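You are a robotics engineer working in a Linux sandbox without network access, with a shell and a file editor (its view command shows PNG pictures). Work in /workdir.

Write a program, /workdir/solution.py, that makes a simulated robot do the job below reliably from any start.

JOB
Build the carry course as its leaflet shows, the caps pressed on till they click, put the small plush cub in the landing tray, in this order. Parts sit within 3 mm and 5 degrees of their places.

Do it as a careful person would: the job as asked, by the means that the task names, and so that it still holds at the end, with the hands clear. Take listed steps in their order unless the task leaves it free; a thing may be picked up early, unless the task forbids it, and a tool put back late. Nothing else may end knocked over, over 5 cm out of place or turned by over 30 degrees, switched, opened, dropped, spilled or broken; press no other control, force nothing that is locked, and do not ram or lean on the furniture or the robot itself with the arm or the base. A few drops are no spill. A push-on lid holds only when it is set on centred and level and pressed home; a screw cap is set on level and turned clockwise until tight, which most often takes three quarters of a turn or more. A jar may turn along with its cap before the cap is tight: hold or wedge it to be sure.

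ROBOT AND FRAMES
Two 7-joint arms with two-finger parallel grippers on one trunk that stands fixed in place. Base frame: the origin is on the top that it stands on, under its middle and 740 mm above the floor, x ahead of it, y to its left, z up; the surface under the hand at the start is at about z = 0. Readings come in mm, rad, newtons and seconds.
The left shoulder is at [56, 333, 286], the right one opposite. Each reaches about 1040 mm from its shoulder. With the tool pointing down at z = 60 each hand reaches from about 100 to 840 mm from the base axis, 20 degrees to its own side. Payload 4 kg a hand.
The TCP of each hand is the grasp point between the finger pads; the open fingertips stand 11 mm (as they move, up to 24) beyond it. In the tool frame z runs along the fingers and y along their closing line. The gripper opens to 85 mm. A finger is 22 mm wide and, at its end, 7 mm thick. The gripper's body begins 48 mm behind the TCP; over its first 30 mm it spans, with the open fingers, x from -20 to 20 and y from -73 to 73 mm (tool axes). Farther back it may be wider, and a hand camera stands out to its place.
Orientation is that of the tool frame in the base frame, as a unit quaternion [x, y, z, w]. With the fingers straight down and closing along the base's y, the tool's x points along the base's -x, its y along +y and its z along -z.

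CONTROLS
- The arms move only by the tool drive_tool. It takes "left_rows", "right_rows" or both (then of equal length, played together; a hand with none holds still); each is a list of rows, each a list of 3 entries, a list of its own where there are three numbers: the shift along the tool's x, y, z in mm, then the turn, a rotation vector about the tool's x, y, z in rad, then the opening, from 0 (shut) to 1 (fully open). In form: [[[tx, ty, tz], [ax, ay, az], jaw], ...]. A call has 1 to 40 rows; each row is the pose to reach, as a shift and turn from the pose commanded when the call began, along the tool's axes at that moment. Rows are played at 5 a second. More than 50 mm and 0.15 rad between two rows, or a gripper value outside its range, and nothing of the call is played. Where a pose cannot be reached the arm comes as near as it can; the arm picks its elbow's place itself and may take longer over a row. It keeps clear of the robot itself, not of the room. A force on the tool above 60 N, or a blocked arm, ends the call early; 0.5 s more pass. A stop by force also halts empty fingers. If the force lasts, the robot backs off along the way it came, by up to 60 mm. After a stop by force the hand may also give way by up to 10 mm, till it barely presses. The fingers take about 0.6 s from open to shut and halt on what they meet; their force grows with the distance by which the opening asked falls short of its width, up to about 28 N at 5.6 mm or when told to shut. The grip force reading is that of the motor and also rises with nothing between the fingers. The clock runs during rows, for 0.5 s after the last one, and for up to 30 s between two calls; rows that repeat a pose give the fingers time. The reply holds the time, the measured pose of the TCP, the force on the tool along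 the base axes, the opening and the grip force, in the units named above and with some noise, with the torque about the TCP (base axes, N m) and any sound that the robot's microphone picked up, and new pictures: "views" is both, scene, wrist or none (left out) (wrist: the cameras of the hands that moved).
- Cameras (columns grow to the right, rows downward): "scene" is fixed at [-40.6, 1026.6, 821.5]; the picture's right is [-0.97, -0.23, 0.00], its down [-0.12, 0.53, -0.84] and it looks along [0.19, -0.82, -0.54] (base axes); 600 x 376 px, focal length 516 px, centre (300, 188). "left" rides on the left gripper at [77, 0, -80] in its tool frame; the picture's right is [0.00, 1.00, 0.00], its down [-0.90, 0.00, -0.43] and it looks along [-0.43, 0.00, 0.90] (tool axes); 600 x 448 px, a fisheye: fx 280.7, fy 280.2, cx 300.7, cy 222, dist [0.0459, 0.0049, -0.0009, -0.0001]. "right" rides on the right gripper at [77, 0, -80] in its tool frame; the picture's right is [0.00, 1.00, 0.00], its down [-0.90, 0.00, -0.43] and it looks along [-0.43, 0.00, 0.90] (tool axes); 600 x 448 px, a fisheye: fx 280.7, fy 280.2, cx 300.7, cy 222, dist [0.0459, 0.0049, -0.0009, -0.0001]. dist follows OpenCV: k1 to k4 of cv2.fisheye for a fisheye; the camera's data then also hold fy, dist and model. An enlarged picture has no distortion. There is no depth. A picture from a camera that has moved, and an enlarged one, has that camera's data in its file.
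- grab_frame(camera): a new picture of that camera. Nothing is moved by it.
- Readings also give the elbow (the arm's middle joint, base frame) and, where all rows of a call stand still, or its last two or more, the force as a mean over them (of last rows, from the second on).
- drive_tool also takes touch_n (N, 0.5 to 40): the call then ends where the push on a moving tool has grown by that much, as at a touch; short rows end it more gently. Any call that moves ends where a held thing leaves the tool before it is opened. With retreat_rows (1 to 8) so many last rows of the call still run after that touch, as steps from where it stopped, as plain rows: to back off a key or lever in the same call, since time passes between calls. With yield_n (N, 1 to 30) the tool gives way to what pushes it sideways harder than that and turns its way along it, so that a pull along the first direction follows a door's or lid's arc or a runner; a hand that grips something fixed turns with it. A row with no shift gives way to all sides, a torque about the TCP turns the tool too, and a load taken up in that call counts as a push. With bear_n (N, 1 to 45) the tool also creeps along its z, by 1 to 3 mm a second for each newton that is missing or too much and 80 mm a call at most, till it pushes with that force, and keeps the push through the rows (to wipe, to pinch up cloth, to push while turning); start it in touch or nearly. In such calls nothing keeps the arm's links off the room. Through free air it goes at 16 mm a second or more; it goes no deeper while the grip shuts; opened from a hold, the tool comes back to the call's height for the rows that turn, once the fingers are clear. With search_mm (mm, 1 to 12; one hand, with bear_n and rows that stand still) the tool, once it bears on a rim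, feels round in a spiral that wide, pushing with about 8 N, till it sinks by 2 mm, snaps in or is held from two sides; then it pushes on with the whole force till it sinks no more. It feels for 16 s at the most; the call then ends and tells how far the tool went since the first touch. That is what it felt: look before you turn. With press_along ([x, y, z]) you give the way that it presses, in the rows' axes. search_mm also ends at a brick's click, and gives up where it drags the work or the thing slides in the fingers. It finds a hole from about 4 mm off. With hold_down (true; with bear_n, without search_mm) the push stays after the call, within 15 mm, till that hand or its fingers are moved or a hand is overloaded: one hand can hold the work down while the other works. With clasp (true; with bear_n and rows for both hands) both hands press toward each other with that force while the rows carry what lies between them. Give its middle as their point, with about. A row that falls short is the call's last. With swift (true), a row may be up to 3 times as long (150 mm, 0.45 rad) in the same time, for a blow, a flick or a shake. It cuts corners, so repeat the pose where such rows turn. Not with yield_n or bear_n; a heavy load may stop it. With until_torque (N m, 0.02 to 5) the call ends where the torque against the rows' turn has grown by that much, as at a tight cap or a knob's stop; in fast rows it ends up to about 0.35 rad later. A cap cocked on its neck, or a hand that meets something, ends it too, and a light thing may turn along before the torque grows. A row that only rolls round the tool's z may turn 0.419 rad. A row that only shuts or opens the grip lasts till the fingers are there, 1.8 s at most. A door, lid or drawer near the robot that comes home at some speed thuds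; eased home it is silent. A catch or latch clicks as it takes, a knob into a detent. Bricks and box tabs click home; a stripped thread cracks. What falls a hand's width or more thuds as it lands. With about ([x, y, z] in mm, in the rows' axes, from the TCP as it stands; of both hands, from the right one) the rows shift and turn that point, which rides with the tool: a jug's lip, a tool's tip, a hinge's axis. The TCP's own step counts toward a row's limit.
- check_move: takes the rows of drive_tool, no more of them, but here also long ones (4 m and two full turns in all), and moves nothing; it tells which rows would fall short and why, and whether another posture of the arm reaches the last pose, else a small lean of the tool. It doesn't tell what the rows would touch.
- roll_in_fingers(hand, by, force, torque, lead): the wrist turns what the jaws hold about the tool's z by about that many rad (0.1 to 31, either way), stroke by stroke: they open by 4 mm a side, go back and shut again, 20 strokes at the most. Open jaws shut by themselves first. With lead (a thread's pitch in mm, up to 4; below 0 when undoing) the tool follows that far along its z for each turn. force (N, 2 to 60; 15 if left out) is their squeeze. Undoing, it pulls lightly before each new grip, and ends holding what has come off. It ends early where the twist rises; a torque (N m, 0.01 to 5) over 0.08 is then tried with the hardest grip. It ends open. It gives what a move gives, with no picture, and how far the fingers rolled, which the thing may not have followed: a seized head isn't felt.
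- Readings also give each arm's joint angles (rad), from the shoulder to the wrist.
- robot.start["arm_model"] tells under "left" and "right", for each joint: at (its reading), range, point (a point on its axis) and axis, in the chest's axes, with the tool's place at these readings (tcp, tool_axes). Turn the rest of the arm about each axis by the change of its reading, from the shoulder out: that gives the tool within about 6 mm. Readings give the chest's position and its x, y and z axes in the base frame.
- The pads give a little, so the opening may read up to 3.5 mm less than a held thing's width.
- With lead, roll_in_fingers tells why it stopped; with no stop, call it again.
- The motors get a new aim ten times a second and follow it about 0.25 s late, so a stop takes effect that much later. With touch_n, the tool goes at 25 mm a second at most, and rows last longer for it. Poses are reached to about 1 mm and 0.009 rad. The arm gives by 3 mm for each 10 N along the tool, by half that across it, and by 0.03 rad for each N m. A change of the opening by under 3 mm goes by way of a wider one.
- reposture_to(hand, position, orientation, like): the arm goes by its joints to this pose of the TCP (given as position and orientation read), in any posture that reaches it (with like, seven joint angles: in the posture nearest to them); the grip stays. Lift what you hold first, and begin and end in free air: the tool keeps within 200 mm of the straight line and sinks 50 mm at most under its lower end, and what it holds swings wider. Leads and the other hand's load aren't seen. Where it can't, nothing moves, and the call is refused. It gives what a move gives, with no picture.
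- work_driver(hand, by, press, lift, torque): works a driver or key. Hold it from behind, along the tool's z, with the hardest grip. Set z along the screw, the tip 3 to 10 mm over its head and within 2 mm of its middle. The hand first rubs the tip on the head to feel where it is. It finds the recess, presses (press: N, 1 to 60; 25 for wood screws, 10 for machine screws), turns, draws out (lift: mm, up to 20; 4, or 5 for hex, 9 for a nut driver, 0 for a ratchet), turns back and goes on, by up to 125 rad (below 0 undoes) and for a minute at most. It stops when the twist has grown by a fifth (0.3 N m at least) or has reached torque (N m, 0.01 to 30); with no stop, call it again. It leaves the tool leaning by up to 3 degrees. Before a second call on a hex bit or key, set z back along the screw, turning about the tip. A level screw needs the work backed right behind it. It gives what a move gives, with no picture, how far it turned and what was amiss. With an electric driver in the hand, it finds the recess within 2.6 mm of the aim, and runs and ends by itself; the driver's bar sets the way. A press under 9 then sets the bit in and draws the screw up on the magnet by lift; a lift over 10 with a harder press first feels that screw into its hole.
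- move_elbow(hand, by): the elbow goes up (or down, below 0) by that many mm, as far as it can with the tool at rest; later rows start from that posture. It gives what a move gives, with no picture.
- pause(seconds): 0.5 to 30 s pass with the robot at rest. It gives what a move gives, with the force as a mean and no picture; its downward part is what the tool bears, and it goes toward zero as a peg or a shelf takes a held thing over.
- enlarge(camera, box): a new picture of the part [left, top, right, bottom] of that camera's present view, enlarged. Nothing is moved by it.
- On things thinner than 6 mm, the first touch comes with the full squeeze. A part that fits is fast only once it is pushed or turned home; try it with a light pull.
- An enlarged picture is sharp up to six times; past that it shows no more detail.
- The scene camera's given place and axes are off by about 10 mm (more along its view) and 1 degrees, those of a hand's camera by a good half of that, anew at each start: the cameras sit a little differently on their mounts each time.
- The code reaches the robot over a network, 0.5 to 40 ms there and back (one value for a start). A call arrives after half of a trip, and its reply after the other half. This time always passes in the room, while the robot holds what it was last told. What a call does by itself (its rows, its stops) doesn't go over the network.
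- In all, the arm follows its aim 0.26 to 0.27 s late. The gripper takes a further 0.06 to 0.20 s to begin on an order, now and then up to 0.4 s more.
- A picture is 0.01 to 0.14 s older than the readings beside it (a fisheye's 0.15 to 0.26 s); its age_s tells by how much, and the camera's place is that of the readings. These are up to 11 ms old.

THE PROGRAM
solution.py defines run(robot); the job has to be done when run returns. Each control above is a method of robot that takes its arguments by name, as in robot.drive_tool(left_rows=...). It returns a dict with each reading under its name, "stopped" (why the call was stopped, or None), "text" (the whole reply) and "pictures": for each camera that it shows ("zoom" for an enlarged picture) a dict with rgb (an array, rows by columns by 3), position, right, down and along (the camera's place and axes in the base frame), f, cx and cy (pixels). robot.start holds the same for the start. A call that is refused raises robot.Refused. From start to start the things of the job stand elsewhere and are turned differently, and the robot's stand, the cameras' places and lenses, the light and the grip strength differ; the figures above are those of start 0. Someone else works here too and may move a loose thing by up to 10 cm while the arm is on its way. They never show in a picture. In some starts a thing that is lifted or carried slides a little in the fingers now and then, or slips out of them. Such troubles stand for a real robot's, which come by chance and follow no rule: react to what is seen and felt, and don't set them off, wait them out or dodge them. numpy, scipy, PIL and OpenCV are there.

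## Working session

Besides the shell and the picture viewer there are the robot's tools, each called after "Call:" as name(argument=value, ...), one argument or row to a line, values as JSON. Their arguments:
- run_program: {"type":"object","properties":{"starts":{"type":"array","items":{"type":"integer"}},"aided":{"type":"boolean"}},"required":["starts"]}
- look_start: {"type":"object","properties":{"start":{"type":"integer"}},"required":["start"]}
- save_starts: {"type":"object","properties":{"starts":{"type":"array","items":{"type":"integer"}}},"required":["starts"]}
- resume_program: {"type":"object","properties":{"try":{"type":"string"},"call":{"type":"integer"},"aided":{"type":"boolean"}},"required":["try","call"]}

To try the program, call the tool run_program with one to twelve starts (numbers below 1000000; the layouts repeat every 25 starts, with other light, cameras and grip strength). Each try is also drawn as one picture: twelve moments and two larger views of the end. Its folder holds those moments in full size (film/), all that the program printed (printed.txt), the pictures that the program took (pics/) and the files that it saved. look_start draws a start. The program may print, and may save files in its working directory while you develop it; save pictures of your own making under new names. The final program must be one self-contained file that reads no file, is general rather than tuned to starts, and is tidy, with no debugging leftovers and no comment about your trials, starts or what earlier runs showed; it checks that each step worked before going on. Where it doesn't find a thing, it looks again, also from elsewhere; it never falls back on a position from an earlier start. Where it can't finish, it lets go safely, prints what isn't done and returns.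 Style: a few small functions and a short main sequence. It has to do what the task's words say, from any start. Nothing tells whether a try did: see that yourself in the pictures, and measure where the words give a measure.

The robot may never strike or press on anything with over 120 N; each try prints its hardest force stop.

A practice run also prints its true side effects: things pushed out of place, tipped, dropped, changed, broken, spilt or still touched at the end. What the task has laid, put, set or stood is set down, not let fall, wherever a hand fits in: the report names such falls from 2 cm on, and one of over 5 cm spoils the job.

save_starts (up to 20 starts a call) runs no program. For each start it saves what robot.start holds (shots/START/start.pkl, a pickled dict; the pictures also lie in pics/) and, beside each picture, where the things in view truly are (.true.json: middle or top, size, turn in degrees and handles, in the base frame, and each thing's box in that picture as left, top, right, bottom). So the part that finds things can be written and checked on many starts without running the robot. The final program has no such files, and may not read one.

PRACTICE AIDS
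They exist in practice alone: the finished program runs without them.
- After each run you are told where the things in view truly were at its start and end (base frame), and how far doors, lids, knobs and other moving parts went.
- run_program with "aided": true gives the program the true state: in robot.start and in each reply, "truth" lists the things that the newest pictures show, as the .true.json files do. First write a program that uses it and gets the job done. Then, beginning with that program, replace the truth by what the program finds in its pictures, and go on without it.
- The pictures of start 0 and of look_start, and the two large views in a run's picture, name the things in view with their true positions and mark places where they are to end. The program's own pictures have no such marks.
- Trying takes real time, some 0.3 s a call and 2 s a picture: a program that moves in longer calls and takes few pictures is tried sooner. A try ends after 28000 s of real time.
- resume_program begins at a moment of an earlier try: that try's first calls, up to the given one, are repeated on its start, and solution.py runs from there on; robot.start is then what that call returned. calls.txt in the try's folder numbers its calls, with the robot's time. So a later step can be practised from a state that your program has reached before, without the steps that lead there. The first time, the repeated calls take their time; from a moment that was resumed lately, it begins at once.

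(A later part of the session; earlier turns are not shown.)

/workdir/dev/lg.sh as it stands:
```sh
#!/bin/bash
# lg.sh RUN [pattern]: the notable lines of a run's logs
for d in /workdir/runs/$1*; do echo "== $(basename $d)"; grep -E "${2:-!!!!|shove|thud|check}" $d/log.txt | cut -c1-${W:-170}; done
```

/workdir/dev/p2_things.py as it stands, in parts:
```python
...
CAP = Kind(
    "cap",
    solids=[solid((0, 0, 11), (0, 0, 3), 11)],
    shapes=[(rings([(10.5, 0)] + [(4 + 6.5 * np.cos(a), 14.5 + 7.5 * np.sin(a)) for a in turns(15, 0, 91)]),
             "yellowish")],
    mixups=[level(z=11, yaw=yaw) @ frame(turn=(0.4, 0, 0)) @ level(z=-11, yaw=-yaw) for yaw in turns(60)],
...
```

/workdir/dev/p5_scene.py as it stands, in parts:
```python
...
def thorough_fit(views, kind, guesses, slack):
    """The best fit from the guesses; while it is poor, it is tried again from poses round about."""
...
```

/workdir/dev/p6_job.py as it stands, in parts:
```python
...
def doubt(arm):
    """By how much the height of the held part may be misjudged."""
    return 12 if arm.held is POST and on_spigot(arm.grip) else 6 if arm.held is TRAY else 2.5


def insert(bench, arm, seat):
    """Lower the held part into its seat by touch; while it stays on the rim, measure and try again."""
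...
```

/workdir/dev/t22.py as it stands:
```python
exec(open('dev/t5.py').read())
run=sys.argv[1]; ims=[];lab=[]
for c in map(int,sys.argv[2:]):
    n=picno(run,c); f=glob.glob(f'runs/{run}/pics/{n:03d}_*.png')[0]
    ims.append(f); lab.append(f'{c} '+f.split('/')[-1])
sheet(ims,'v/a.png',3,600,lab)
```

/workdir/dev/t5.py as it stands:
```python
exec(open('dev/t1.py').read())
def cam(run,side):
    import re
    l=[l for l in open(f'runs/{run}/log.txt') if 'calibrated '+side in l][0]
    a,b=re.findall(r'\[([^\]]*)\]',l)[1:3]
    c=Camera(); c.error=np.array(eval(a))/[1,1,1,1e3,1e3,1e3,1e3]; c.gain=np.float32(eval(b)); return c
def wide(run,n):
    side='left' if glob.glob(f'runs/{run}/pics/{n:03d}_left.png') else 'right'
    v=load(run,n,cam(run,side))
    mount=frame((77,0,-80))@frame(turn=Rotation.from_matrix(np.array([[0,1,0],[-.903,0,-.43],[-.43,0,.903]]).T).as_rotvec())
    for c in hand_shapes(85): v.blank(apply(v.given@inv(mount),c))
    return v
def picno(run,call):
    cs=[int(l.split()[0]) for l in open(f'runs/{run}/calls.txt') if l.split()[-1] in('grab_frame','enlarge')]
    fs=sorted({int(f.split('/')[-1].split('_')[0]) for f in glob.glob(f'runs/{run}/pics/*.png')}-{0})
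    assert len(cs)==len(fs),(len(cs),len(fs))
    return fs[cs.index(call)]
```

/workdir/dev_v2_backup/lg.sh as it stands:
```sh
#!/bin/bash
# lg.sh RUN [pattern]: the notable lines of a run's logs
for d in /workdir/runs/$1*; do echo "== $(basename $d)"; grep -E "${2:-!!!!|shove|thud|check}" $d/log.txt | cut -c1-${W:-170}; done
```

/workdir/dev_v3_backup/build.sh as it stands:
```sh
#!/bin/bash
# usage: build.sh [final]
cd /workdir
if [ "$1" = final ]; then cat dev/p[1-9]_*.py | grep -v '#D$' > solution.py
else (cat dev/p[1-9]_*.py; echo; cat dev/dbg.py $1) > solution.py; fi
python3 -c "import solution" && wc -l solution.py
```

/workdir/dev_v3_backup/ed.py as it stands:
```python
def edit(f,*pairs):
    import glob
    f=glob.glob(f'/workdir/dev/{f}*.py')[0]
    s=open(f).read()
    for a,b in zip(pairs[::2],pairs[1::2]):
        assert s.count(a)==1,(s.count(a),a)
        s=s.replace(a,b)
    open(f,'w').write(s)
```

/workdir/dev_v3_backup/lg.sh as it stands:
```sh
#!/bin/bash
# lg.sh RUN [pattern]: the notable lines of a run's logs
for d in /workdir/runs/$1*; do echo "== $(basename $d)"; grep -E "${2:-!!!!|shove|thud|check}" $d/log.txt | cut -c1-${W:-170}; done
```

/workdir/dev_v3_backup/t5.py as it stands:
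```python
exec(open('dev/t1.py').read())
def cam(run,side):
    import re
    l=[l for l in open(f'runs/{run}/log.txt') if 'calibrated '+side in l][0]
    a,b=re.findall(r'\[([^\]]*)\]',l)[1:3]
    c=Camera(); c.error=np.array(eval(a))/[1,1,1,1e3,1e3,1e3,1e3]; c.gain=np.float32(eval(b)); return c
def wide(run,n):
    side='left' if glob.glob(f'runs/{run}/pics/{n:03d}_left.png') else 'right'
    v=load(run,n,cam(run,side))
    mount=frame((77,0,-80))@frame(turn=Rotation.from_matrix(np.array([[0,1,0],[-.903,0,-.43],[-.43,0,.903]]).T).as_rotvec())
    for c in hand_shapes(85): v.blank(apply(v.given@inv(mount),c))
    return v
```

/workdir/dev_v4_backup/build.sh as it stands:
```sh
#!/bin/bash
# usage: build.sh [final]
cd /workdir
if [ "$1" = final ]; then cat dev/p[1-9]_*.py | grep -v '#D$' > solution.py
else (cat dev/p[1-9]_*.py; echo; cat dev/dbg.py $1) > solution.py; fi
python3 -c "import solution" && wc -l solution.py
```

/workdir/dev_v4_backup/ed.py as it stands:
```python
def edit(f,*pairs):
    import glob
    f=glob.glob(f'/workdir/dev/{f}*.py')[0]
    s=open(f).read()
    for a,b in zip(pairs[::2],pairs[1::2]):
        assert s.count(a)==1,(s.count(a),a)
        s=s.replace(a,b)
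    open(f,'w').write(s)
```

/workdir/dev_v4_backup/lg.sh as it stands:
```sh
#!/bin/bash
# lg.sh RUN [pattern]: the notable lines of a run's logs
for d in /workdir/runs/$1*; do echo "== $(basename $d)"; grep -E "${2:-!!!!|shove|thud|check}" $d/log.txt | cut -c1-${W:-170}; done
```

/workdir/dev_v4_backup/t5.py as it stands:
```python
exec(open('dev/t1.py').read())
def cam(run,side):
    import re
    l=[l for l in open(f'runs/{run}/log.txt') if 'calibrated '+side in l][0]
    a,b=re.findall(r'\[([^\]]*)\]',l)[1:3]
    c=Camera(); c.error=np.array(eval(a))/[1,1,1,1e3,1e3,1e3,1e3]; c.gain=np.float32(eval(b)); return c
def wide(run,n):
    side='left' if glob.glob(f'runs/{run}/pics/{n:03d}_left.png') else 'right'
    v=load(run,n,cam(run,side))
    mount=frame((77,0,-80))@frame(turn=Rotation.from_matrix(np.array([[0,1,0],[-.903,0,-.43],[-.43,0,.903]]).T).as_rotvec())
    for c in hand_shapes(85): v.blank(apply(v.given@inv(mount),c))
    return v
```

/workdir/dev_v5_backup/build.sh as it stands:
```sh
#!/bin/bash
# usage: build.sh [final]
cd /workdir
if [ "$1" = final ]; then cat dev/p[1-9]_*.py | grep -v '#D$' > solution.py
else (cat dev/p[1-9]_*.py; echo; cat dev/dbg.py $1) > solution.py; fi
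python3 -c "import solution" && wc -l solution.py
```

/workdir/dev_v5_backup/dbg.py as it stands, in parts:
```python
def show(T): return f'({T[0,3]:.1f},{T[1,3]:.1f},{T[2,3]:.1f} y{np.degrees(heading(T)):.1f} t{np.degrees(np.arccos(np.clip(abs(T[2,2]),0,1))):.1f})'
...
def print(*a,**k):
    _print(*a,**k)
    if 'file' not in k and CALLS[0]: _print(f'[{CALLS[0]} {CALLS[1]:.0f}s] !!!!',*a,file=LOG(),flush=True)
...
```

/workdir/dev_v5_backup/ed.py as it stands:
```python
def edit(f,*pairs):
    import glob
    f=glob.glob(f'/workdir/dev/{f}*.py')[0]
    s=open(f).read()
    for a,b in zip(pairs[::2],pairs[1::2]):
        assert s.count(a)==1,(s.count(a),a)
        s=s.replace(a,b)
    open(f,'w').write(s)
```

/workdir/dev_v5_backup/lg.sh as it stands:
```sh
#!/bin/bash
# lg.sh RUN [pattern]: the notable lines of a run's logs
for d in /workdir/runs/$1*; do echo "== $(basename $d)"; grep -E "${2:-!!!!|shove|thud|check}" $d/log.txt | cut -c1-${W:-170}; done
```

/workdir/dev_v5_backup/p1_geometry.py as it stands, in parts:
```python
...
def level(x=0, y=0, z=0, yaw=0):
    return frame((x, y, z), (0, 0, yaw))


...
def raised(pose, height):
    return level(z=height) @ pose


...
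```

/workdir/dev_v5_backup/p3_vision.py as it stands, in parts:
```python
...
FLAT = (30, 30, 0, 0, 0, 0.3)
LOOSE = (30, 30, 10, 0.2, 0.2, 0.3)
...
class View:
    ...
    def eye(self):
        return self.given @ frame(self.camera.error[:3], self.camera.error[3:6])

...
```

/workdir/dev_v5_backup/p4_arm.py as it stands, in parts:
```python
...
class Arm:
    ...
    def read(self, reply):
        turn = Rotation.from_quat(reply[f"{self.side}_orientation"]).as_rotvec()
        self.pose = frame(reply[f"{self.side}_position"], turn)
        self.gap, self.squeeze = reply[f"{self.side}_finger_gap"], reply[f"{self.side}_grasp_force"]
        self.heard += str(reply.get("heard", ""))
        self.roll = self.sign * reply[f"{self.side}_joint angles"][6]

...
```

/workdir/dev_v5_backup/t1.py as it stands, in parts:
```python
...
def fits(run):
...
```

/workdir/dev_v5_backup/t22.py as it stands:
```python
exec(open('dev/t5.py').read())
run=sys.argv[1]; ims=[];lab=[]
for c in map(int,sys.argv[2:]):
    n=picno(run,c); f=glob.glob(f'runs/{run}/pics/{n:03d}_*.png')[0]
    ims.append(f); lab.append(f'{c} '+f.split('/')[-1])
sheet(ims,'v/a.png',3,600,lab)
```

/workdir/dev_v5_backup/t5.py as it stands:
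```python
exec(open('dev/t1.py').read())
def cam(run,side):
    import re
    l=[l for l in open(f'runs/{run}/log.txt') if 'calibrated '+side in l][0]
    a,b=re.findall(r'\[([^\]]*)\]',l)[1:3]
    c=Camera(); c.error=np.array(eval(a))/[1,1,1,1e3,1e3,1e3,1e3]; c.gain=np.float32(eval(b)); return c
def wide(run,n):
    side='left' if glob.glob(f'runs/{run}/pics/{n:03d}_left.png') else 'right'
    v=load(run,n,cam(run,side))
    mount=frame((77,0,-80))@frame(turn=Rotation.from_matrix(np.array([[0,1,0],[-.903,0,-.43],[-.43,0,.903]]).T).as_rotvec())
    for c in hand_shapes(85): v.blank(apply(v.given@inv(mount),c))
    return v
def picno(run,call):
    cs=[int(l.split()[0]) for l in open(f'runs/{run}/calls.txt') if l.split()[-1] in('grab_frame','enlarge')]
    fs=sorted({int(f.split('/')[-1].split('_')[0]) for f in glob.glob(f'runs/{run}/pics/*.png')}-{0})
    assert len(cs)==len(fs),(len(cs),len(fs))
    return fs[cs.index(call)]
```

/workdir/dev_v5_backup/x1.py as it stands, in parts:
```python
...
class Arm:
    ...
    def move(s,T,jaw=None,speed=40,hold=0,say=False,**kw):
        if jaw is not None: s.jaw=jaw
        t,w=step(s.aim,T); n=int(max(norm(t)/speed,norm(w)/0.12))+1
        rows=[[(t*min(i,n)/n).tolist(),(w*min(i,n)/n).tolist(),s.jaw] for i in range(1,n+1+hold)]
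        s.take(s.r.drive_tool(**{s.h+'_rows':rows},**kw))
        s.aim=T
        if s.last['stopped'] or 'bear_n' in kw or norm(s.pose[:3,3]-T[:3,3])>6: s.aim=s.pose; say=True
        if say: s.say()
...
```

View /workdir/v/a.png

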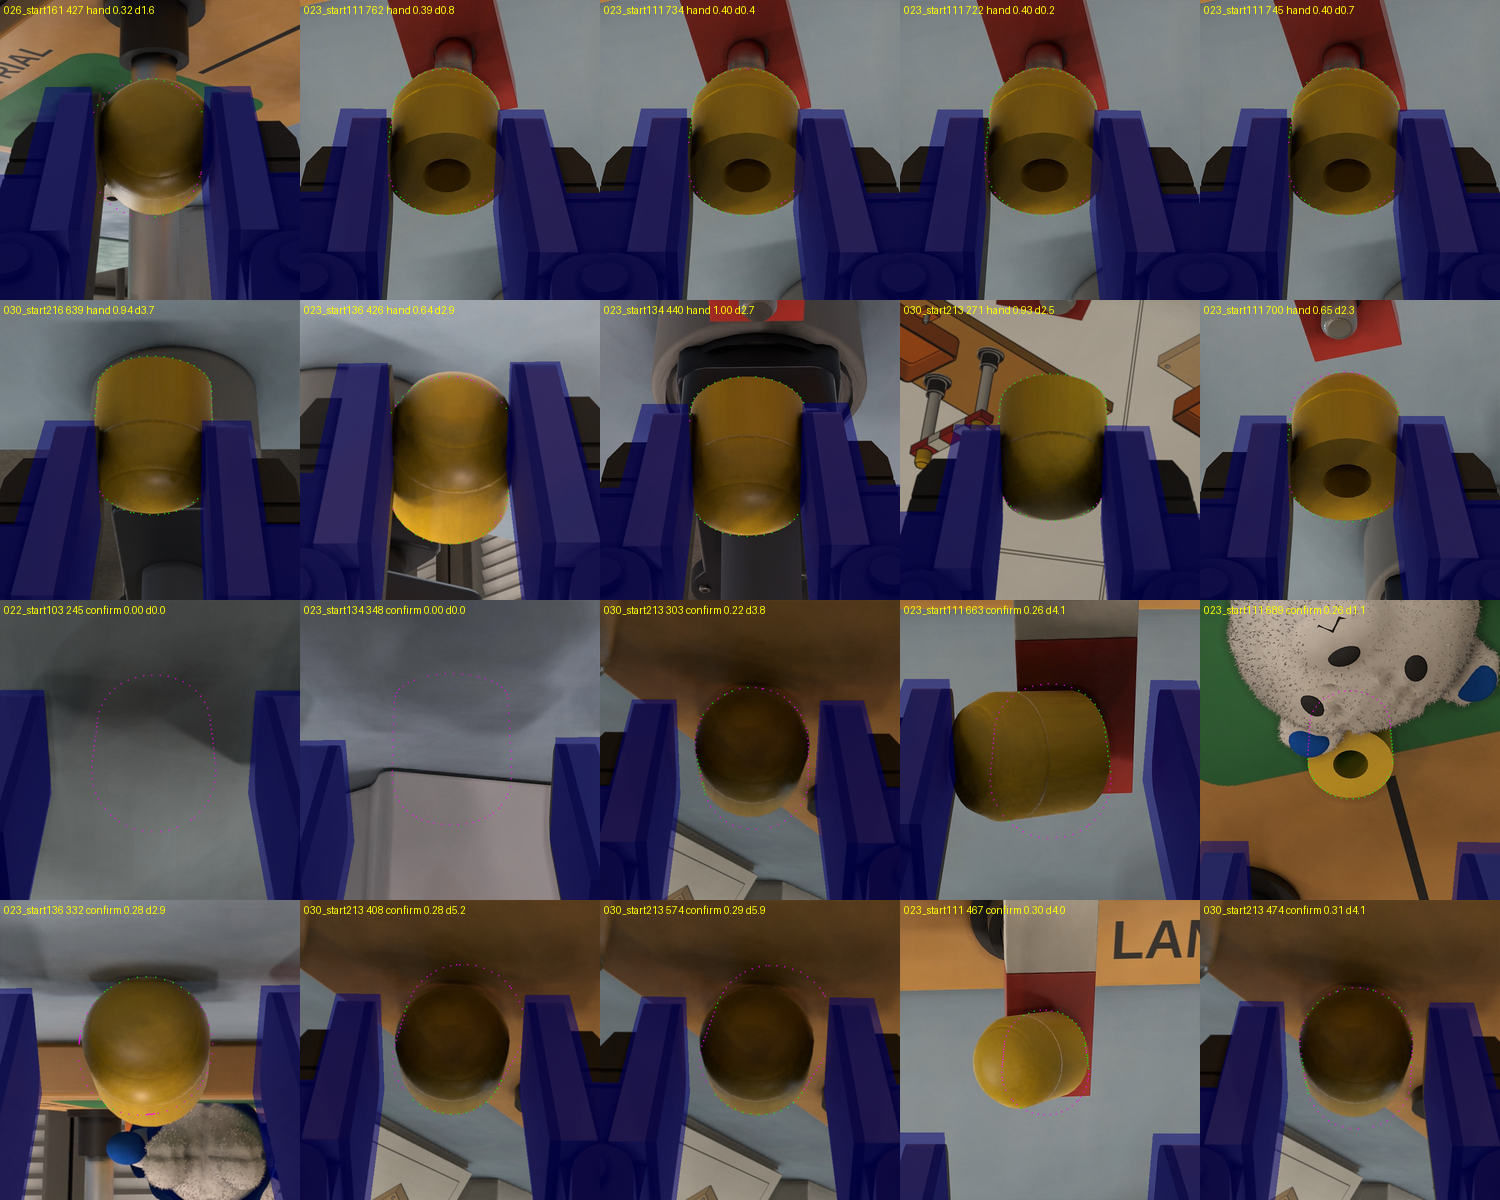

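```bash
cd /workdir; cat > dev/t29.py <<'EOF'
exec(open('dev/t1.py').read())
best_fit=_best
F=fits('030_start213')
for c in (290,318,668):
    es=[e for e in F if e['call']==c]
    g=[e for e in F if e['call']==c-4][0]['guesses']
    vs=es[0]['views']()
    first,share=best_fit(vs[:1],CAP,g,LOOSE)
    ray = vs[0].eye()[:3, 3] - first[:3, 3]
    nearer = [level(*ray / ray[2] * rise) @ first for rise in (-14, 0, 14, 28)]
    p,s=thorough_fit(vs,CAP,g+nearer,LOOSE); r,rs=thorough_fit(vs,CAP,g,FLAT)
    print(c,show(first),round(share,2),show(p),round(p[2,2],2),round(s,2),show(r),round(r[2,2],2),round(rs,2))
    a=[e for e in F if e['call']>c and len(e['pics'])==1][:2]
    for pose in (p,r):
        for e in a:
            pose,s=best_fit(e['views'](),CAP,[pose],FLAT,None,8); print('    ',e['call'],show(pose),round(s,2))
    pose=p
    for e in a:
        pose,s=best_fit(e['views'](),CAP,[pose],LOOSE,None,8); print('   loose ',e['call'],show(pose),round(pose[2,2],2),round(s,2))
EOF
python3 dev/t29.py; W=200 dev/lg.sh 030_start216 '!!!!|thud|gripped|located|chosen|check|shove' | head -70
```

```text
290 (388.0,-65.3,20.7 y-115.3 t85.5) 0.86 (390.0,-61.3,27.8 y-116.2 t83.8) 0.11 0.51 (389.3,-62.5,29.0 y-116.3 t78.0) -0.21 0.48
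     298 (387.3,-66.0,27.8 y-114.9 t83.8) 0.94
     303 (385.7,-70.3,27.8 y-117.4 t83.8) 0.4
     298 (389.1,-62.3,29.0 y-115.4 t78.0) 0.63
     303 (388.0,-61.3,29.0 y-108.7 t78.0) 0.25
   loose  298 (389.4,-61.8,25.8 y-114.3 t88.6) 0.02 1.0
   loose  303 (389.5,-61.3,25.7 y-113.6 t89.5) 0.01 0.54
318 (388.2,-65.8,19.4 y-115.4 t85.7) 0.88 (389.5,-62.7,27.8 y-114.3 t80.2) -0.17 0.48 (389.8,-62.4,26.5 y-116.1 t90.0) 0.0 0.47
     334 (389.7,-61.3,27.8 y-113.5 t80.2) 0.68
     338 (390.7,-60.8,27.8 y-117.1 t80.2) 0.37
     334 (389.0,-62.9,26.5 y-114.2 t90.0) 0.96
     338 (388.9,-63.1,26.5 y-114.0 t90.0) 0.6
   loose  334 (390.0,-60.7,25.2 y-114.2 t90.0) -0.0 0.94
   loose  338 (389.2,-62.7,26.1 y-114.2 t88.2) 0.03 0.63
668 (388.2,-65.6,20.1 y-114.8 t85.6) 0.88 (389.4,-63.2,24.2 y-115.6 t83.2) 0.12 0.55 (389.6,-62.6,26.5 y-115.7 t90.0) 0.0 0.44
     679 (388.9,-63.9,24.2 y-114.2 t83.2) 1.0
     683 (388.7,-63.7,24.2 y-114.0 t83.2) 0.68
     679 (389.1,-63.5,26.5 y-114.5 t90.0) 1.0
     683 (388.6,-64.0,26.5 y-114.8 t90.0) 0.65
   loose  679 (389.0,-63.7,26.4 y-114.3 t87.8) 0.04 1.0
   loose  683 (388.6,-63.8,24.7 y-114.4 t86.9) 0.05 0.7
== 030_start216
[78 109s] located post (400.8,257.0,3.7 y89.9 t0.0) 0.79 (400.8,257.0,4.0 y89.9 t0.0) 0.79
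[79 109s] chosen left 0.56 (400.8,257.0,100.0 y89.9 t0.0) (378.2,-0.8,112.0 y119.9 t0.0) 38
[90 126s] gripped (400.1,256.6,100.4 y89.9 t0.2) 15.8 22.8 0.01
[93 131s] !!!! the post is not in the fingers; trying again
[94 132s]    drive right {} [290.0, -479.9, 350.2] F [0.4, 0.2, 0.1] gap 85.2 row 1 (left hand): the held thing left the tool; the commanded pose i thud
[115 161s] located post (456.6,13.3,-7.2 y-103.7 t88.7) 0.71 (455.6,10.8,8.0 y-103.5 t90.0) 0.63
[115 161s] shove 10.15 (433.4,-58.4,42.2 y90.0 t17.2) (433.4,-23.4,42.2 y90.0 t17.2) True
[141 224s] located post (458.0,44.2,8.9 y-103.4 t89.9) 0.79 (457.8,43.6,8.0 y-103.3 t90.0) 0.77
[141 224s] shove 13.66 (435.8,-25.6,42.2 y90.0 t17.2) (435.8,9.4,42.2 y90.0 t17.2) True
[163 263s] located post (457.5,78.0,10.0 y-103.1 t89.5) 0.79 (457.6,77.6,8.0 y-103.2 t90.0) 0.76
[163 263s] shove 3.36 (441.2,8.5,40.0 y75.0 t0.0) (455.5,61.6,40.0 y75.0 t0.0) True
[186 305s] located post (470.9,127.5,9.8 y-102.8 t89.1) 0.75 (471.1,127.5,8.0 y-102.9 t90.0) 0.73
[186 305s] shove 8.36 (456.6,58.1,40.0 y90.0 t0.0) (456.6,93.1,40.0 y90.0 t0.0) True
[208 353s] located post (471.4,159.5,7.7 y-102.7 t89.9) 0.79 (471.3,159.5,8.0 y-102.7 t90.0) 0.79
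[209 353s] chosen left 21.94 (276.5,401.4,26.6 y-60.1 t44.0) (387.5,15.3,112.6 y59.9 t46.0) 38
[210 353s] chosen left 28.75 (461.9,117.5,30.5 y-102.7 t0.0) (303.2,355.0,30.5 y119.9 t0.0) 24
[221 377s] gripped (461.9,117.1,31.0 y-102.7 t0.2) 15.7 23.0 0.65
[245 421s] located post (326.1,317.2,9.7 y120.2 t88.8) 0.84 (326.4,316.4,8.5 y120.0 t89.9) 0.8
[246 421s] chosen left 20.65 (278.1,400.0,27.2 y-60.0 t43.9) (387.5,15.3,112.6 y59.9 t46.0) 38
[258 439s] gripped (275.9,400.7,27.4 y-60.0 t43.9) 15.4 23.1 -0.6
[260 441s] check left hand would fall short: row 27, 28, 29, 30, 31, 32, 33, 34, 35, 36 (row 27: joint 6, 7 at its end (1 is at the shoulder); short by 5.0 mm and 0.017 rad; another posture of the arm
[261 441s] check left hand would fall short: row 28, 29, 30, 31, 32, 33, 34, 35, 36, 37, 38 (row 28: joint 6, 7 at its end (1 is at the shoulder); short by 16.0 mm and 0.087 rad; another posture of th
[262 441s] check left hand would fall short: row 28, 29, 30, 31, 32, 33, 34, 35, 36, 37, 38, 39, 40 (row 28: joint 6, 7 at its end (1 is at the shoulder); short by 11.0 mm and 0.052 rad; another postu
[263 441s] check left hand would fall short: row 27, 28, 29, 30, 31, 32, 33, 34, 35, 36, 37, 38, 39, 40 (row 27: joint 6, 7 at its end (1 is at the shoulder); short by 8.0 mm and 0.035 rad; another po
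[263 441s] !!!! the left arm finds no clear way; trying again
[270 453s]    drive left {} [285.6, 387.8, 222.8] F [-0.9, 0.4, -0.3] gap 0.0 row 14 (left hand): the held thing left the tool; the commanded pose  thud
[290 480s] located post (494.6,-435.7,12.9 y-94.1 t89.0) 0.39 (495.3,-441.5,8.0 y-94.0 t90.0) 0.38
[296 500s] located post (399.5,325.1,1.5 y89.9 t0.2) 0.77 (399.7,321.8,4.0 y89.9 t0.0) 0.72
[301 512s] chosen left 0.58 (399.7,321.8,100.0 y149.9 t0.0) (378.2,-0.8,112.0 y119.9 t0.0) 38
[312 525s] gripped (400.3,321.4,100.5 y149.7 t0.1) 15.2 23.1 -0.3
[337 558s] located post (326.6,396.5,6.6 y2.9 t88.2) 0.84 (326.7,395.4,8.0 y4.1 t90.0) 0.57
[342 571s] chosen right 21.48 (258.5,275.1,26.6 y-150.1 t44.0) (245.5,8.8,112.6 y-29.9 t46.0) 38
[347 581s] chosen left 25.33 (368.8,398.7,30.5 y-177.1 t1.8) (305.0,301.8,30.5 y29.9 t0.0) 38
[358 594s] gripped (368.7,398.5,31.1 y-176.4 t1.9) 15.6 22.7 -0.09
[359 596s] !!!! the post is not in the fingers; trying again
[375 618s] located post (326.1,395.1,9.2 y2.9 t88.4) 0.82 (326.1,395.8,8.0 y3.7 t90.0) 0.55
[380 632s] chosen right 21.47 (258.5,275.1,26.6 y-150.1 t44.0) (245.5,8.8,112.6 y-29.9 t46.0) 38
[385 641s] chosen left 29.85 (344.5,396.1,28.2 y-177.1 t1.6) (325.8,313.8,26.5 y29.9 t0.0) 38
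[396 655s] gripped (344.1,396.2,28.4 y-176.6 t1.7) 15.7 22.8 0.73
[397 657s] !!!! the post is not in the fingers; trying again
[412 677s] located post (324.7,394.6,9.2 y2.5 t88.6) 0.81 (324.8,395.4,8.0 y3.1 t90.0) 0.54
[417 692s] chosen right 21.47 (258.5,275.1,26.6 y-150.1 t44.0) (245.5,8.8,112.6 y-29.9 t46.0) 38
[422 701s] chosen left 30.7 (367.1,396.4,32.8 y-177.5 t1.4) (305.0,301.8,30.5 y29.9 t0.0) 38
[433 715s] gripped (366.7,397.9,32.5 y-177.0 t1.5) 15.3 22.8 -0.16
[434 716s] !!!! the post is not in the fingers; trying again
[449 737s] located post (325.4,380.0,7.2 y0.2 t88.5) 0.86 (325.5,379.0,8.0 y1.3 t90.0) 0.57
[454 750s] chosen right 21.48 (258.5,275.1,26.6 y-150.1 t44.0) (245.5,8.8,112.6 y-29.9 t46.0) 38
[459 759s] chosen left 28.71 (367.9,380.2,30.8 y-179.8 t1.5) (305.0,301.8,30.5 y29.9 t0.0) 24
[470 773s] gripped (366.8,380.6,31.2 y-179.7 t1.4) 15.5 22.7 -0.27
[494 820s] located post (345.3,320.1,11.0 y-151.1 t88.8) 0.76 (343.8,322.2,7.6 y-150.0 t89.9) 0.57
[499 838s] chosen right 22.48 (260.1,274.0,26.3 y-150.0 t43.9) (245.5,8.8,112.6 y-29.9 t46.0) 38
[510 853s] gripped (260.1,274.0,26.6 y-150.1 t44.1) 16.1 23.0 0.2
[538 899s] located crossbar (71.2,182.1,0.2 y18.7 t0.1) 0.84 (71.1,182.1,0.0 y18.7 t0.0) 0.83
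[543 909s] chosen right 6.97 (71.1,182.1,29.0 y-161.3 t0.0) (319.6,-0.4,150.0 y-179.9 t0.0) 38
[554 923s] gripped (70.3,182.0,30.4 y-161.1 t0.2) 21.9 22.4 -0.08
[581 964s] located cap (232.4,340.8,1.4 y-0.0 t0.6) 0.98 (231.7,341.3,0.0 y-0.0 t0.0) 0.96
[582 964s] chosen left 12.27 (237.2,342.8,34.4 y-165.0 t24.0) (383.7,0.7,167.4 y-165.1 t24.0) 37
[594 981s] gripped (236.7,342.5,34.0 y-165.2 t23.9) 20.9 23.0 0.11
[619 1012s] located cap (195.2,-38.1,1.7 y-0.1 t0.9) 0.55 (194.1,-39.2,0.0 y-0.0 t0.0) 0.54
[620 1012s] chosen left 12.84 (189.2,-42.0,34.4 y30.0 t24.0) (267.9,-0.6,167.4 y179.9 t24.0) 37
[632 1032s] gripped (188.8,-42.6,34.4 y30.0 t24.0) 20.6 22.3 -0.79
[676 1102s] located tray (238.3,-394.8,0.3 y81.6 t0.9) 0.84 (238.3,-394.8,0.0 y81.5 t0.0) 0.71
[679 1106s] chosen right 6.78 (230.3,-467.9,34.8 y171.5 t12.0) (322.7,-198.9,50.8 y-179.9 t12.0) 26
[690 1120s] gripped (230.3,-467.6,34.5 y172.0 t12.2) 3.2 18.7 0.82
[712 1152s] chosen left 10.13 (322.3,114.1,56.0 y-84.0 t0.0) (320.0,-113.7,60.0 y89.9 t0.0) 85
[722 1171s] gripped (319.2,114.3,56.7 y-83.8 t0.1) 12.6 8.6 -0.03
[733 1190s] !!!! The course is built and the cub lies in the tray.
```

```bash
cd /workdir; W=200 dev/lg.sh 030_start202 '!!!!|thud|gripped|located|chosen|check|shove' | head -50
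```

```text
== 030_start202
[78 108s] located post (400.9,257.9,3.0 y90.1 t0.2) 0.79 (400.7,257.8,4.0 y90.1 t0.0) 0.8
[79 108s] chosen left 0.56 (400.7,257.8,100.0 y90.1 t0.0) (377.9,-0.3,112.0 y119.9 t0.0) 38
[90 125s] gripped (399.9,257.3,101.0 y90.2 t0.3) 15.7 38.9 0.55
[116 159s] located post (400.9,322.5,3.5 y90.1 t0.3) 0.78 (400.8,321.8,4.0 y90.1 t0.0) 0.79
[117 159s] chosen left 0.57 (400.8,321.8,100.0 y-179.9 t0.0) (261.9,-0.1,112.0 y119.9 t0.0) 38
[128 174s] gripped (399.8,321.8,99.7 y-179.9 t0.1) 16.0 39.6 -0.23
[129 177s] !!!! the post is not in the fingers; trying again
[147 206s] located post (261.3,-2.3,2.5 y29.9 t3.3) 0.45 (263.0,3.7,16.0 y29.9 t0.0) 0.16
[153 217s] located post (401.6,327.8,1.2 y90.1 t2.3) 0.73 (398.5,321.1,4.0 y90.1 t0.0) 0.63
[158 241s] chosen left 0.57 (398.5,321.1,100.0 y90.1 t0.0) (261.9,-0.1,112.0 y119.9 t0.0) 38
[169 255s] gripped (400.5,321.7,100.0 y90.2 t0.2) 15.6 40.2 0.02
[195 292s] located crossbar (66.6,162.9,0.5 y61.4 t0.3) 0.91 (66.1,162.9,0.0 y61.2 t0.0) 0.89
[200 303s] chosen right 7.88 (64.7,160.3,30.8 y-118.8 t12.0) (315.9,-0.1,151.8 y-179.9 t12.0) 38
[212 318s] gripped (64.3,160.0,30.3 y-118.6 t12.1) 22.0 39.9 0.28
[213 320s] !!!! the crossbar is not in the fingers; trying again
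[230 342s] located crossbar (58.5,163.4,3.1 y60.9 t0.6) 0.92 (57.4,165.0,0.0 y60.5 t0.0) 0.78
[233 348s] chosen right 9.2 (50.0,151.9,29.0 y-119.5 t0.0) (303.8,-0.1,150.0 y-179.9 t0.0) 38
[244 362s] gripped (52.0,151.7,29.3 y-119.5 t0.1) 22.1 39.9 0.83
[245 364s] !!!! the crossbar is not in the fingers; trying again
[262 388s] located crossbar (63.7,158.8,1.3 y74.0 t0.1) 0.92 (60.7,160.1,0.0 y70.0 t0.0) 0.25
[265 395s] chosen right 8.36 (58.8,141.5,29.1 y-106.0 t12.1) (300.9,-0.1,148.8 y-179.9 t12.0) 38
[276 409s] gripped (59.6,142.0,29.0 y-106.1 t11.9) 21.8 39.9 0.53
[279 414s] !!!! the crossbar is not in the fingers; trying again
[298 436s] located crossbar (165.3,127.8,0.7 y70.3 t9.8) 0.78 (167.0,127.3,0.0 y70.2 t0.0) 0.86
[301 443s] chosen right 6.42 (167.0,127.3,29.0 y-109.8 t0.0) (318.8,-0.1,150.0 y-179.9 t0.0) 38
[312 456s] gripped (167.2,128.2,28.5 y-110.0 t0.3) 22.4 39.6 -0.38
[340 496s] located cap (443.3,107.3,1.5 y0.0 t1.3) 0.95 (443.5,107.2,0.0 y-0.0 t0.0) 0.94
[341 496s] chosen left 12.43 (440.6,107.2,33.8 y180.0 t12.0) (375.0,-0.3,166.8 y179.9 t12.0) 37
[352 510s] gripped (439.6,108.4,34.0 y180.0 t11.8) 20.9 39.4 -0.53
[378 541s] located cap (244.8,401.8,2.1 y-0.0 t0.8) 0.95 (243.7,402.8,0.0 y-0.0 t0.0) 0.87
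[379 541s] chosen left 11.84 (248.7,405.6,34.4 y-150.0 t24.0) (267.6,-0.1,167.4 y179.9 t24.0) 37
[391 558s] gripped (248.1,404.6,34.5 y-150.0 t23.9) 20.6 39.5 0.15
[435 611s] located tray (355.7,-364.3,3.0 y67.5 t1.3) 0.9 (355.5,-365.4,0.0 y67.5 t0.0) 0.58
[436 611s] chosen right 4.55 (327.4,-433.4,33.0 y157.5 t0.0) (319.1,-198.6,49.0 y-179.9 t0.0) 26
[448 625s] gripped (327.8,-432.0,32.5 y157.6 t0.2) 2.8 35.2 0.6
[470 656s] chosen left 10.2 (322.3,114.1,56.0 y-84.0 t0.0) (319.7,-113.2,60.0 y89.9 t0.0) 85
[480 676s] gripped (316.8,114.4,56.7 y-83.8 t0.2) 12.3 8.9 0.58
[492 696s] !!!! The course is built and the cub lies in the tray.
```

```bash
cd /workdir; sed -n '/^\[205 /,/^\[282 /p' runs/030_start202/log.txt | grep -v sight | cut -c1-210 | head -50; sed -n '/^\[20[0-9] /,/^\[215 /p' runs/030_start202/log.txt | grep -v sight | cut -c1-250 | head -14; sed -n '212,216p;244,247p;276,281p' runs/030_start202/calls.txt | cut -c1-260
```

```text
[200 303s] chosen right 7.88 (64.7,160.3,30.8 y-118.8 t12.0) (315.9,-0.1,151.8 y-179.9 t12.0) 38
[204 309s]    drive right {'touch_n': 8} [57.1, 149.3, 89.2] F [-0.1, -0.5, -0.3] gap 38.3  
[206 310s] measure crossbar (66.1,162.9,0.0 y61.2 t0.0) -> (65.4,162.7,0.0 y61.5 t0.0) 0.99
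[207 312s]    drive right {'touch_n': 6} [58.8, 152.2, 74.3] F [0.4, -0.1, 0.3] gap 38.3  
[209 315s]    drive right {'touch_n': 4} [64.2, 159.9, 30.9] F [0.8, 1.1, -0.6] gap 38.3  
[211 317s] measure crossbar (65.4,162.7,0.0 y61.5 t0.0) -> (65.3,162.5,0.0 y61.5 t0.0) 0.95
[212 318s] gripped (64.3,160.0,30.3 y-118.6 t12.1) 22.0 39.9 0.28
[213 320s]    drive right {} [62.4, 157.8, 75.2] F [-0.3, 0.6, 1.6] gap 0.0 row 8 (right hand): the held thing left the tool; the commanded pose  
[213 320s] !!!! the crossbar is not in the fingers; trying again
[215 323s]    drive right {'touch_n': 15} [56.7, 148.2, 123.0] F [-0.5, 0.3, -0.5] gap 13.9  
212 317.7 s drive_tool
213 319.8 s drive_tool
214 320.7 s drive_tool
215 323.3 s drive_tool
216 324.0 s drive_tool
244 361.5 s drive_tool
245 363.9 s drive_tool
246 365.1 s drive_tool
247 367.6 s drive_tool
276 408.6 s drive_tool
277 410.8 s drive_tool
278 410.8 s check_move
279 413.7 s drive_tool
280 414.8 s drive_tool
281 417.4 s drive_tool
```

```bash
cd /workdir; awk -F'[][ ]' '$2>=347 && $2<=362 || $2>=392 && $2<=399 || $2>=254 && $2<=272' runs/030_start216/log.txt | grep -v sight | cut -c1-250; python3 dev/t22.py 030_start216 353 357 391 395 432 469; cp v/a.png v/b.png; python3 dev/t22.py 030_start202 207 211 239 243 271 275
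```

```text
[254 432s]    drive left {'touch_n': 6} [251.2, 443.0, 77.8] F [0.4, -0.4, 0.7] gap 38.8  
[255 436s]    drive left {'touch_n': 4} [275.9, 400.3, 27.2] F [-0.2, 0.3, -0.8] gap 38.8  
[257 438s] measure post (324.5,317.5,8.5 y120.1 t89.9) -> (324.0,318.8,8.5 y120.1 t89.9) 0.85
[258 439s] gripped (275.9,400.7,27.4 y-60.0 t43.9) 15.4 23.1 -0.6
[260 441s] check left hand would fall short: row 27, 28, 29, 30, 31, 32, 33, 34, 35, 36 (row 27: joint 6, 7 at its end (1 is at the shoulder); short by 5.0 mm and 0.017 rad; another posture of the arm reaches the last pose)
[261 441s] check left hand would fall short: row 28, 29, 30, 31, 32, 33, 34, 35, 36, 37, 38 (row 28: joint 6, 7 at its end (1 is at the shoulder); short by 16.0 mm and 0.087 rad; another posture of the arm reaches the last pose)
[262 441s] check left hand would fall short: row 28, 29, 30, 31, 32, 33, 34, 35, 36, 37, 38, 39, 40 (row 28: joint 6, 7 at its end (1 is at the shoulder); short by 11.0 mm and 0.052 rad; another posture of the arm reaches the last pose)
[263 441s] check left hand would fall short: row 27, 28, 29, 30, 31, 32, 33, 34, 35, 36, 37, 38, 39, 40 (row 27: joint 6, 7 at its end (1 is at the shoulder); short by 8.0 mm and 0.035 rad; another posture of the arm reaches the last pose)
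[263 441s] !!!! the left arm finds no clear way; trying again
[267 445s] measure post (312.6,337.9,99.6 y120.1 t89.9) -> (313.4,337.0,99.2 y120.5 t89.8) 0.88
[270 453s]    drive left {} [285.6, 387.8, 222.8] F [-0.9, 0.4, -0.3] gap 0.0 row 14 (left hand): the held thing left the tool; the commanded pose  thud
[272 456s]    drive left {'touch_n': 15} [265.9, 392.2, 268.9] F [0.7, 1.1, 0.4] gap 14.2  
[347 581s] chosen left 25.33 (368.8,398.7,30.5 y-177.1 t1.8) (305.0,301.8,30.5 y29.9 t0.0) 38
[351 585s]    drive left {'touch_n': 8} [366.6, 398.1, 115.2] F [0.1, 0.2, -0.3] gap 38.4  
[353 586s] measure post (326.6,396.5,6.6 y2.9 t88.2) -> (326.1,395.7,6.6 y3.7 t88.2) 0.9
[354 588s]    drive left {'touch_n': 6} [366.4, 397.8, 100.1] F [-0.7, 0.1, 0.6] gap 38.4  
[355 592s]    drive left {'touch_n': 4} [368.6, 398.5, 30.9] F [0.4, 0.1, -0.1] gap 38.4  
[357 593s] measure post (326.1,395.7,6.6 y3.7 t88.2) -> (325.9,395.7,6.6 y3.6 t88.2) 0.84
[358 594s] gripped (368.7,398.5,31.1 y-176.4 t1.9) 15.6 22.7 -0.09
[359 596s] !!!! the post is not in the fingers; trying again
[360 597s]    drive right {} [290.0, -479.9, 350.2] F [0.2, -0.6, -0.3] gap 85.2 row 1 (left hand): the held thing left the tool; the commanded pose i 
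[392 648s]    drive left {'touch_n': 6} [342.7, 396.1, 98.3] F [0.5, 0.8, -0.6] gap 38.3  
[393 653s]    drive left {'touch_n': 4} [344.0, 396.2, 28.2] F [0.3, 0.6, 0.5] gap 38.3  
[395 654s] measure post (325.7,395.5,9.2 y3.5 t88.4) -> (325.5,395.8,9.2 y3.5 t88.4) 0.65
[396 655s] gripped (344.1,396.2,28.4 y-176.6 t1.7) 15.7 22.8 0.73
[397 657s]    drive left {} [343.1, 396.4, 82.5] F [-0.6, 0.5, 0.6] gap 0.0 row 8 (left hand): the held thing left the tool; the commanded pose i 
[397 657s] !!!! the post is not in the fingers; trying againTraceback (most recent call last):
  File "/workdir/dev/t22.py", line 4, in <module>
    n=picno(run,c); f=glob.glob(f'runs/{run}/pics/{n:03d}_*.png')[0]
  File "<string>", line 17, in picno
ValueError: 207 is not in list
```

```bash
cd /workdir; python3 dev/t22.py 030_start202 206 211 238 243 270 275; python3 - <<'EOF'
from PIL import Image
a=Image.open('/workdir/v/a.png'); b=Image.open('/workdir/v/b.png')
c=Image.new('RGB',(a.width+b.width,max(a.height,b.height))); c.paste(b,(0,0)); c.paste(a,(b.width,0)); c=c.resize((c.width//2,c.height//2)); c.save('/workdir/v/a.png')
EOF
cat dev/slips.py | head -30
```

```text
import re,glob,sys
for f in sorted(glob.glob('/workdir/runs/*/log.txt')):
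    if len(sys.argv)>1 and not any(a in f for a in sys.argv[1:]): continue
    L=open(f).read().split('\n'); out=[]
    for i,l in enumerate(L):
        if 'gripped' in l:
            for m in L[i+1:i+8]:
                if '!!!!' in m or 'DROPPED' in m: out.append(m[m.index(']')+2:][:32]); break
                g=re.search(r'measure (\w+) \(([-\d.]+),([-\d.]+),([-\d.]+) y\S+ t([\d.]+)\) -> \(([-\d.]+),([-\d.]+),([-\d.]+) y\S+ t([\d.]+)\)',m)
                if g:
                    v=[float(x) for x in g.groups()[1:]]
                    out.append(f'{g[1][:3]} {v[6]-v[2]:.0f}/{v[7]-v[3]:.0f}'); break
    print(f.split('/')[-2],' | '.join(out)[:230])Traceback (most recent call last):
  File "/workdir/dev/t22.py", line 4, in <module>
    n=picno(run,c); f=glob.glob(f'runs/{run}/pics/{n:03d}_*.png')[0]
  File "<string>", line 17, in picno
ValueError: 238 is not in list
```

View /workdir/v/a.png

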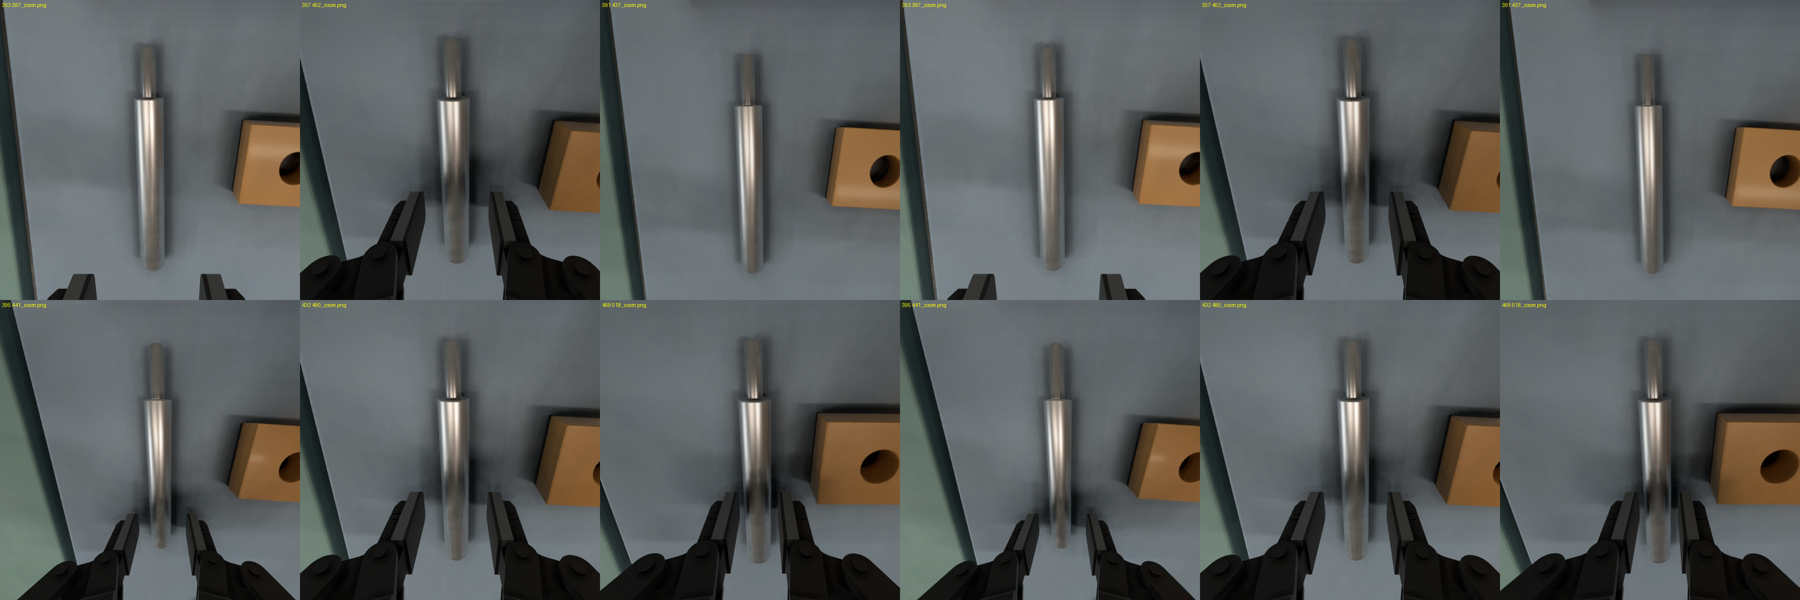

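```bash
cd /workdir; for d in runs/*; do [ -f $d/printed.txt ] || continue; if grep -q "DROPPED" $d/log.txt $d/printed.txt 2>/dev/null; then continue; fi; n=$(grep -E "not in the fingers|slipped|left the" $d/printed.txt | grep -v '^\[' | sed 's/the //; s/ is not in the fingers; trying again//' | tr '\n' ' ' | cut -c1-120); done_=$(grep -c "course is built" $d/printed.txt); echo "$(basename $d) done=$done_ $n"; done | awk '{if (NF>2) print; else {c[$2]++}} END {for (k in c) print k, c[k], "without slips"}'; python3 dev/slips.py 030_ 026_ 020_ 021_ | cut -c1-200
```

```text
018_start27 done=0 post 
018_start32 done=0 post 
018_start86 done=0 cap 
022_start86 done=0 cap 
023_start111 done=0 cap cap 
023_start134 done=1 post tray 
023_start136 done=1 cap cap tray 
026_start153 done=0 cub 
026_start161 done=1 crossbar 
030_start202 done=1 post crossbar crossbar crossbar 
030_start216 done=1 post post post post 
done=0 26 without slips
done=1 36 without slips
020_start50 DROPPED post (411.5,197.9,74.3 y | pos -0/0
020_start51 DROPPED post (413.7,167.2,79.7 y | pos -0/0 | !!!! the post is not in the fing | pos -1/0 | pos 6/22
020_start52 DROPPED post (412.3,198.3,74.6 y | pos -0/0 | pos -1/0 | pos -16/23
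020_start53 DROPPED post (277.7,-0.9,106.0 y | pos -1/-0
020_start55 DROPPED post (377.2,-0.5,106.0 y | pos 0/0
020_start56 DROPPED post (377.5,0.0,106.0 y1 | pos -0/0 | pos 1/1 | DROPPED post (262.9,-2.7,108.9 y | pos 1/9 | pos -1/0 | !!!! the left arm did not get th | !!!! the post is not in the fing
021_start50 DROPPED post (377.9,-0.5,106.0 y | pos -2/1 | DROPPED post (386.8,181.3,132.4  | pos -2/10 | pos -0/-0 | pos -1/0
021_start52 DROPPED post (413.3,134.7,85.0 y | pos -0/-0 | DROPPED post (280.2,18.6,138.9 y | pos -1/0
021_start53 DROPPED post (277.7,-0.8,106.0 y | pos -1/-1 | pos -0/0 | pos -0/0 | !!!! the post is not in the fing
021_start56 DROPPED post (377.5,-0.1,106.0 y | pos -2/12 | pos -0/0 | pos -1/-1 | pos -2/-1 | pos -0/2
021_start57 DROPPED post (411.3,198.7,74.3 y | pos -1/0 | pos -1/1 | DROPPED post (400.5,251.3,133.8  | pos -2/1 | pos 2/1
021_start58 DROPPED post (413.4,166.6,79.5 y | pos -1/0 | DROPPED post (340.0,83.0,133.1 y | pos -1/0
026_start153 pos -1/0 | pos -0/0 | cro 0/0 | cap 0/1 | cap 0/0 | tra -3/2 | !!!! the cub is not in the finge
026_start156 pos -1/0 | pos -0/0 | cro 0/0 | cap 1/0 | cap 0/0 | tra -1/1 | !!!! The course is built and the
026_start159 pos -1/0 | pos 0/0 | cro 0/0 | cap -0/0 | cap 0/0 | tra 1/1 | !!!! The course is built and the
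026_start161 pos -2/0 | pos -0/0 | !!!! the crossbar is not in the  | cro 0/0 | cap 1/1 | cap 0/-0 | cap 1/-0 | cap 1/2 | tra -1/1 | !!!! The course is built and the
030_start200 pos -0/0 | pos -1/0 | cro -0/0 | cap -0/1 | cap 0/1 | tra -3/2 | !!!! The course is built and the
030_start201 pos -0/0 | pos 0/0 | cro -0/0 | cap -0/0 | cap 0/0 | tra -0/1 | !!!! The course is built and the
030_start202 pos -0/0 | !!!! the post is not in the fing | pos -1/0 | !!!! the crossbar is not in the  | !!!! the crossbar is not in the  | !!!! the crossbar is not in the  | cro 0/0 | cap -3/2 | cap 
030_start203 pos -1/0 | pos -1/0 | cro -0/0 | cap 0/0 | cap -0/1 | tra -2/1 | !!!! The course is built and the
030_start210 pos -1/0 | pos -1/0 | cro 0/0 | cap 1/1 | cap 0/0 | tra -1/0 | !!!! The course is built and the
030_start213 pos 0/0 | pos -1/0 | cro 0/0 | cap -5/3 | cap -2/0 | cap -1/1 | cap 0/0 | tra -1/1 | !!!! The course is built and the
030_start214 pos -1/0 | pos -1/0 | cro 1/0 | cap 0/0 | cap -0/0 | tra -0/1 | !!!! The course is built and the
030_start215 pos -1/0 | pos -0/0 | cro -1/0 | cap 0/0 | cap -0/0 | tra -1/1 | !!!! The course is built and the
030_start216 !!!! the post is not in the fing | pos 0/-0 | !!!! the left arm finds no clear | pos -2/-0 | !!!! the post is not in the fing | !!!! the post is not in the fing | !!!! the post is not in 
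030_start217 pos -0/0 | pos 0/0 | cro 0/0 | cap 1/0 | cap 0/1 | tra 1/2 | !!!! The course is built and the
030_start218 pos -0/0 | pos -0/0 | cro 0/0 | cap -0/1 | cap -1/-0 | tra -1/0 | !!!! The course is built and the
030_start219 pos -1/0 | pos -1/0 | cro -0/0 | cap 0/1 | cap -0/1 | tra -2/1 | !!!! The course is built and the
```

```bash
cd /workdir; cat > /tmp/e3.py <<'EOF'
import sys
sys.path.insert(0,'dev')
from ed import edit
edit('p6_','''    """Push the held part on till it clicks or the hand is down at that height; tells whether it is."""
    if "snap" not in arm.heard and (arm.held is CAP or arm.pose[2, 3] > height + 1.5):
        arm.move(raised(arm.aim, height - arm.pose[2, 3] - 10), 2, touch_n=25 if arm.held is CAP else 12)
    return "snap" in arm.heard or arm.pose[2, 3] < height + doubt(arm)
''','''    """Push a cap on till it clicks, another part till the hand is down at that height; tells whether it is."""
    def home(within):
        return "snap" in arm.heard if arm.held is CAP else arm.pose[2, 3] < height + within

    if not home(1.5):
        arm.move(raised(arm.aim, height - arm.pose[2, 3] - 10), 2, touch_n=25 if arm.held is CAP else 12)
    return home(doubt(arm))
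''','''    for _ in range(15):''','''    for _ in range(24):''')
EOF
python3 /tmp/e3.py; dev/build.sh
```

```text
1339 solution.py
```

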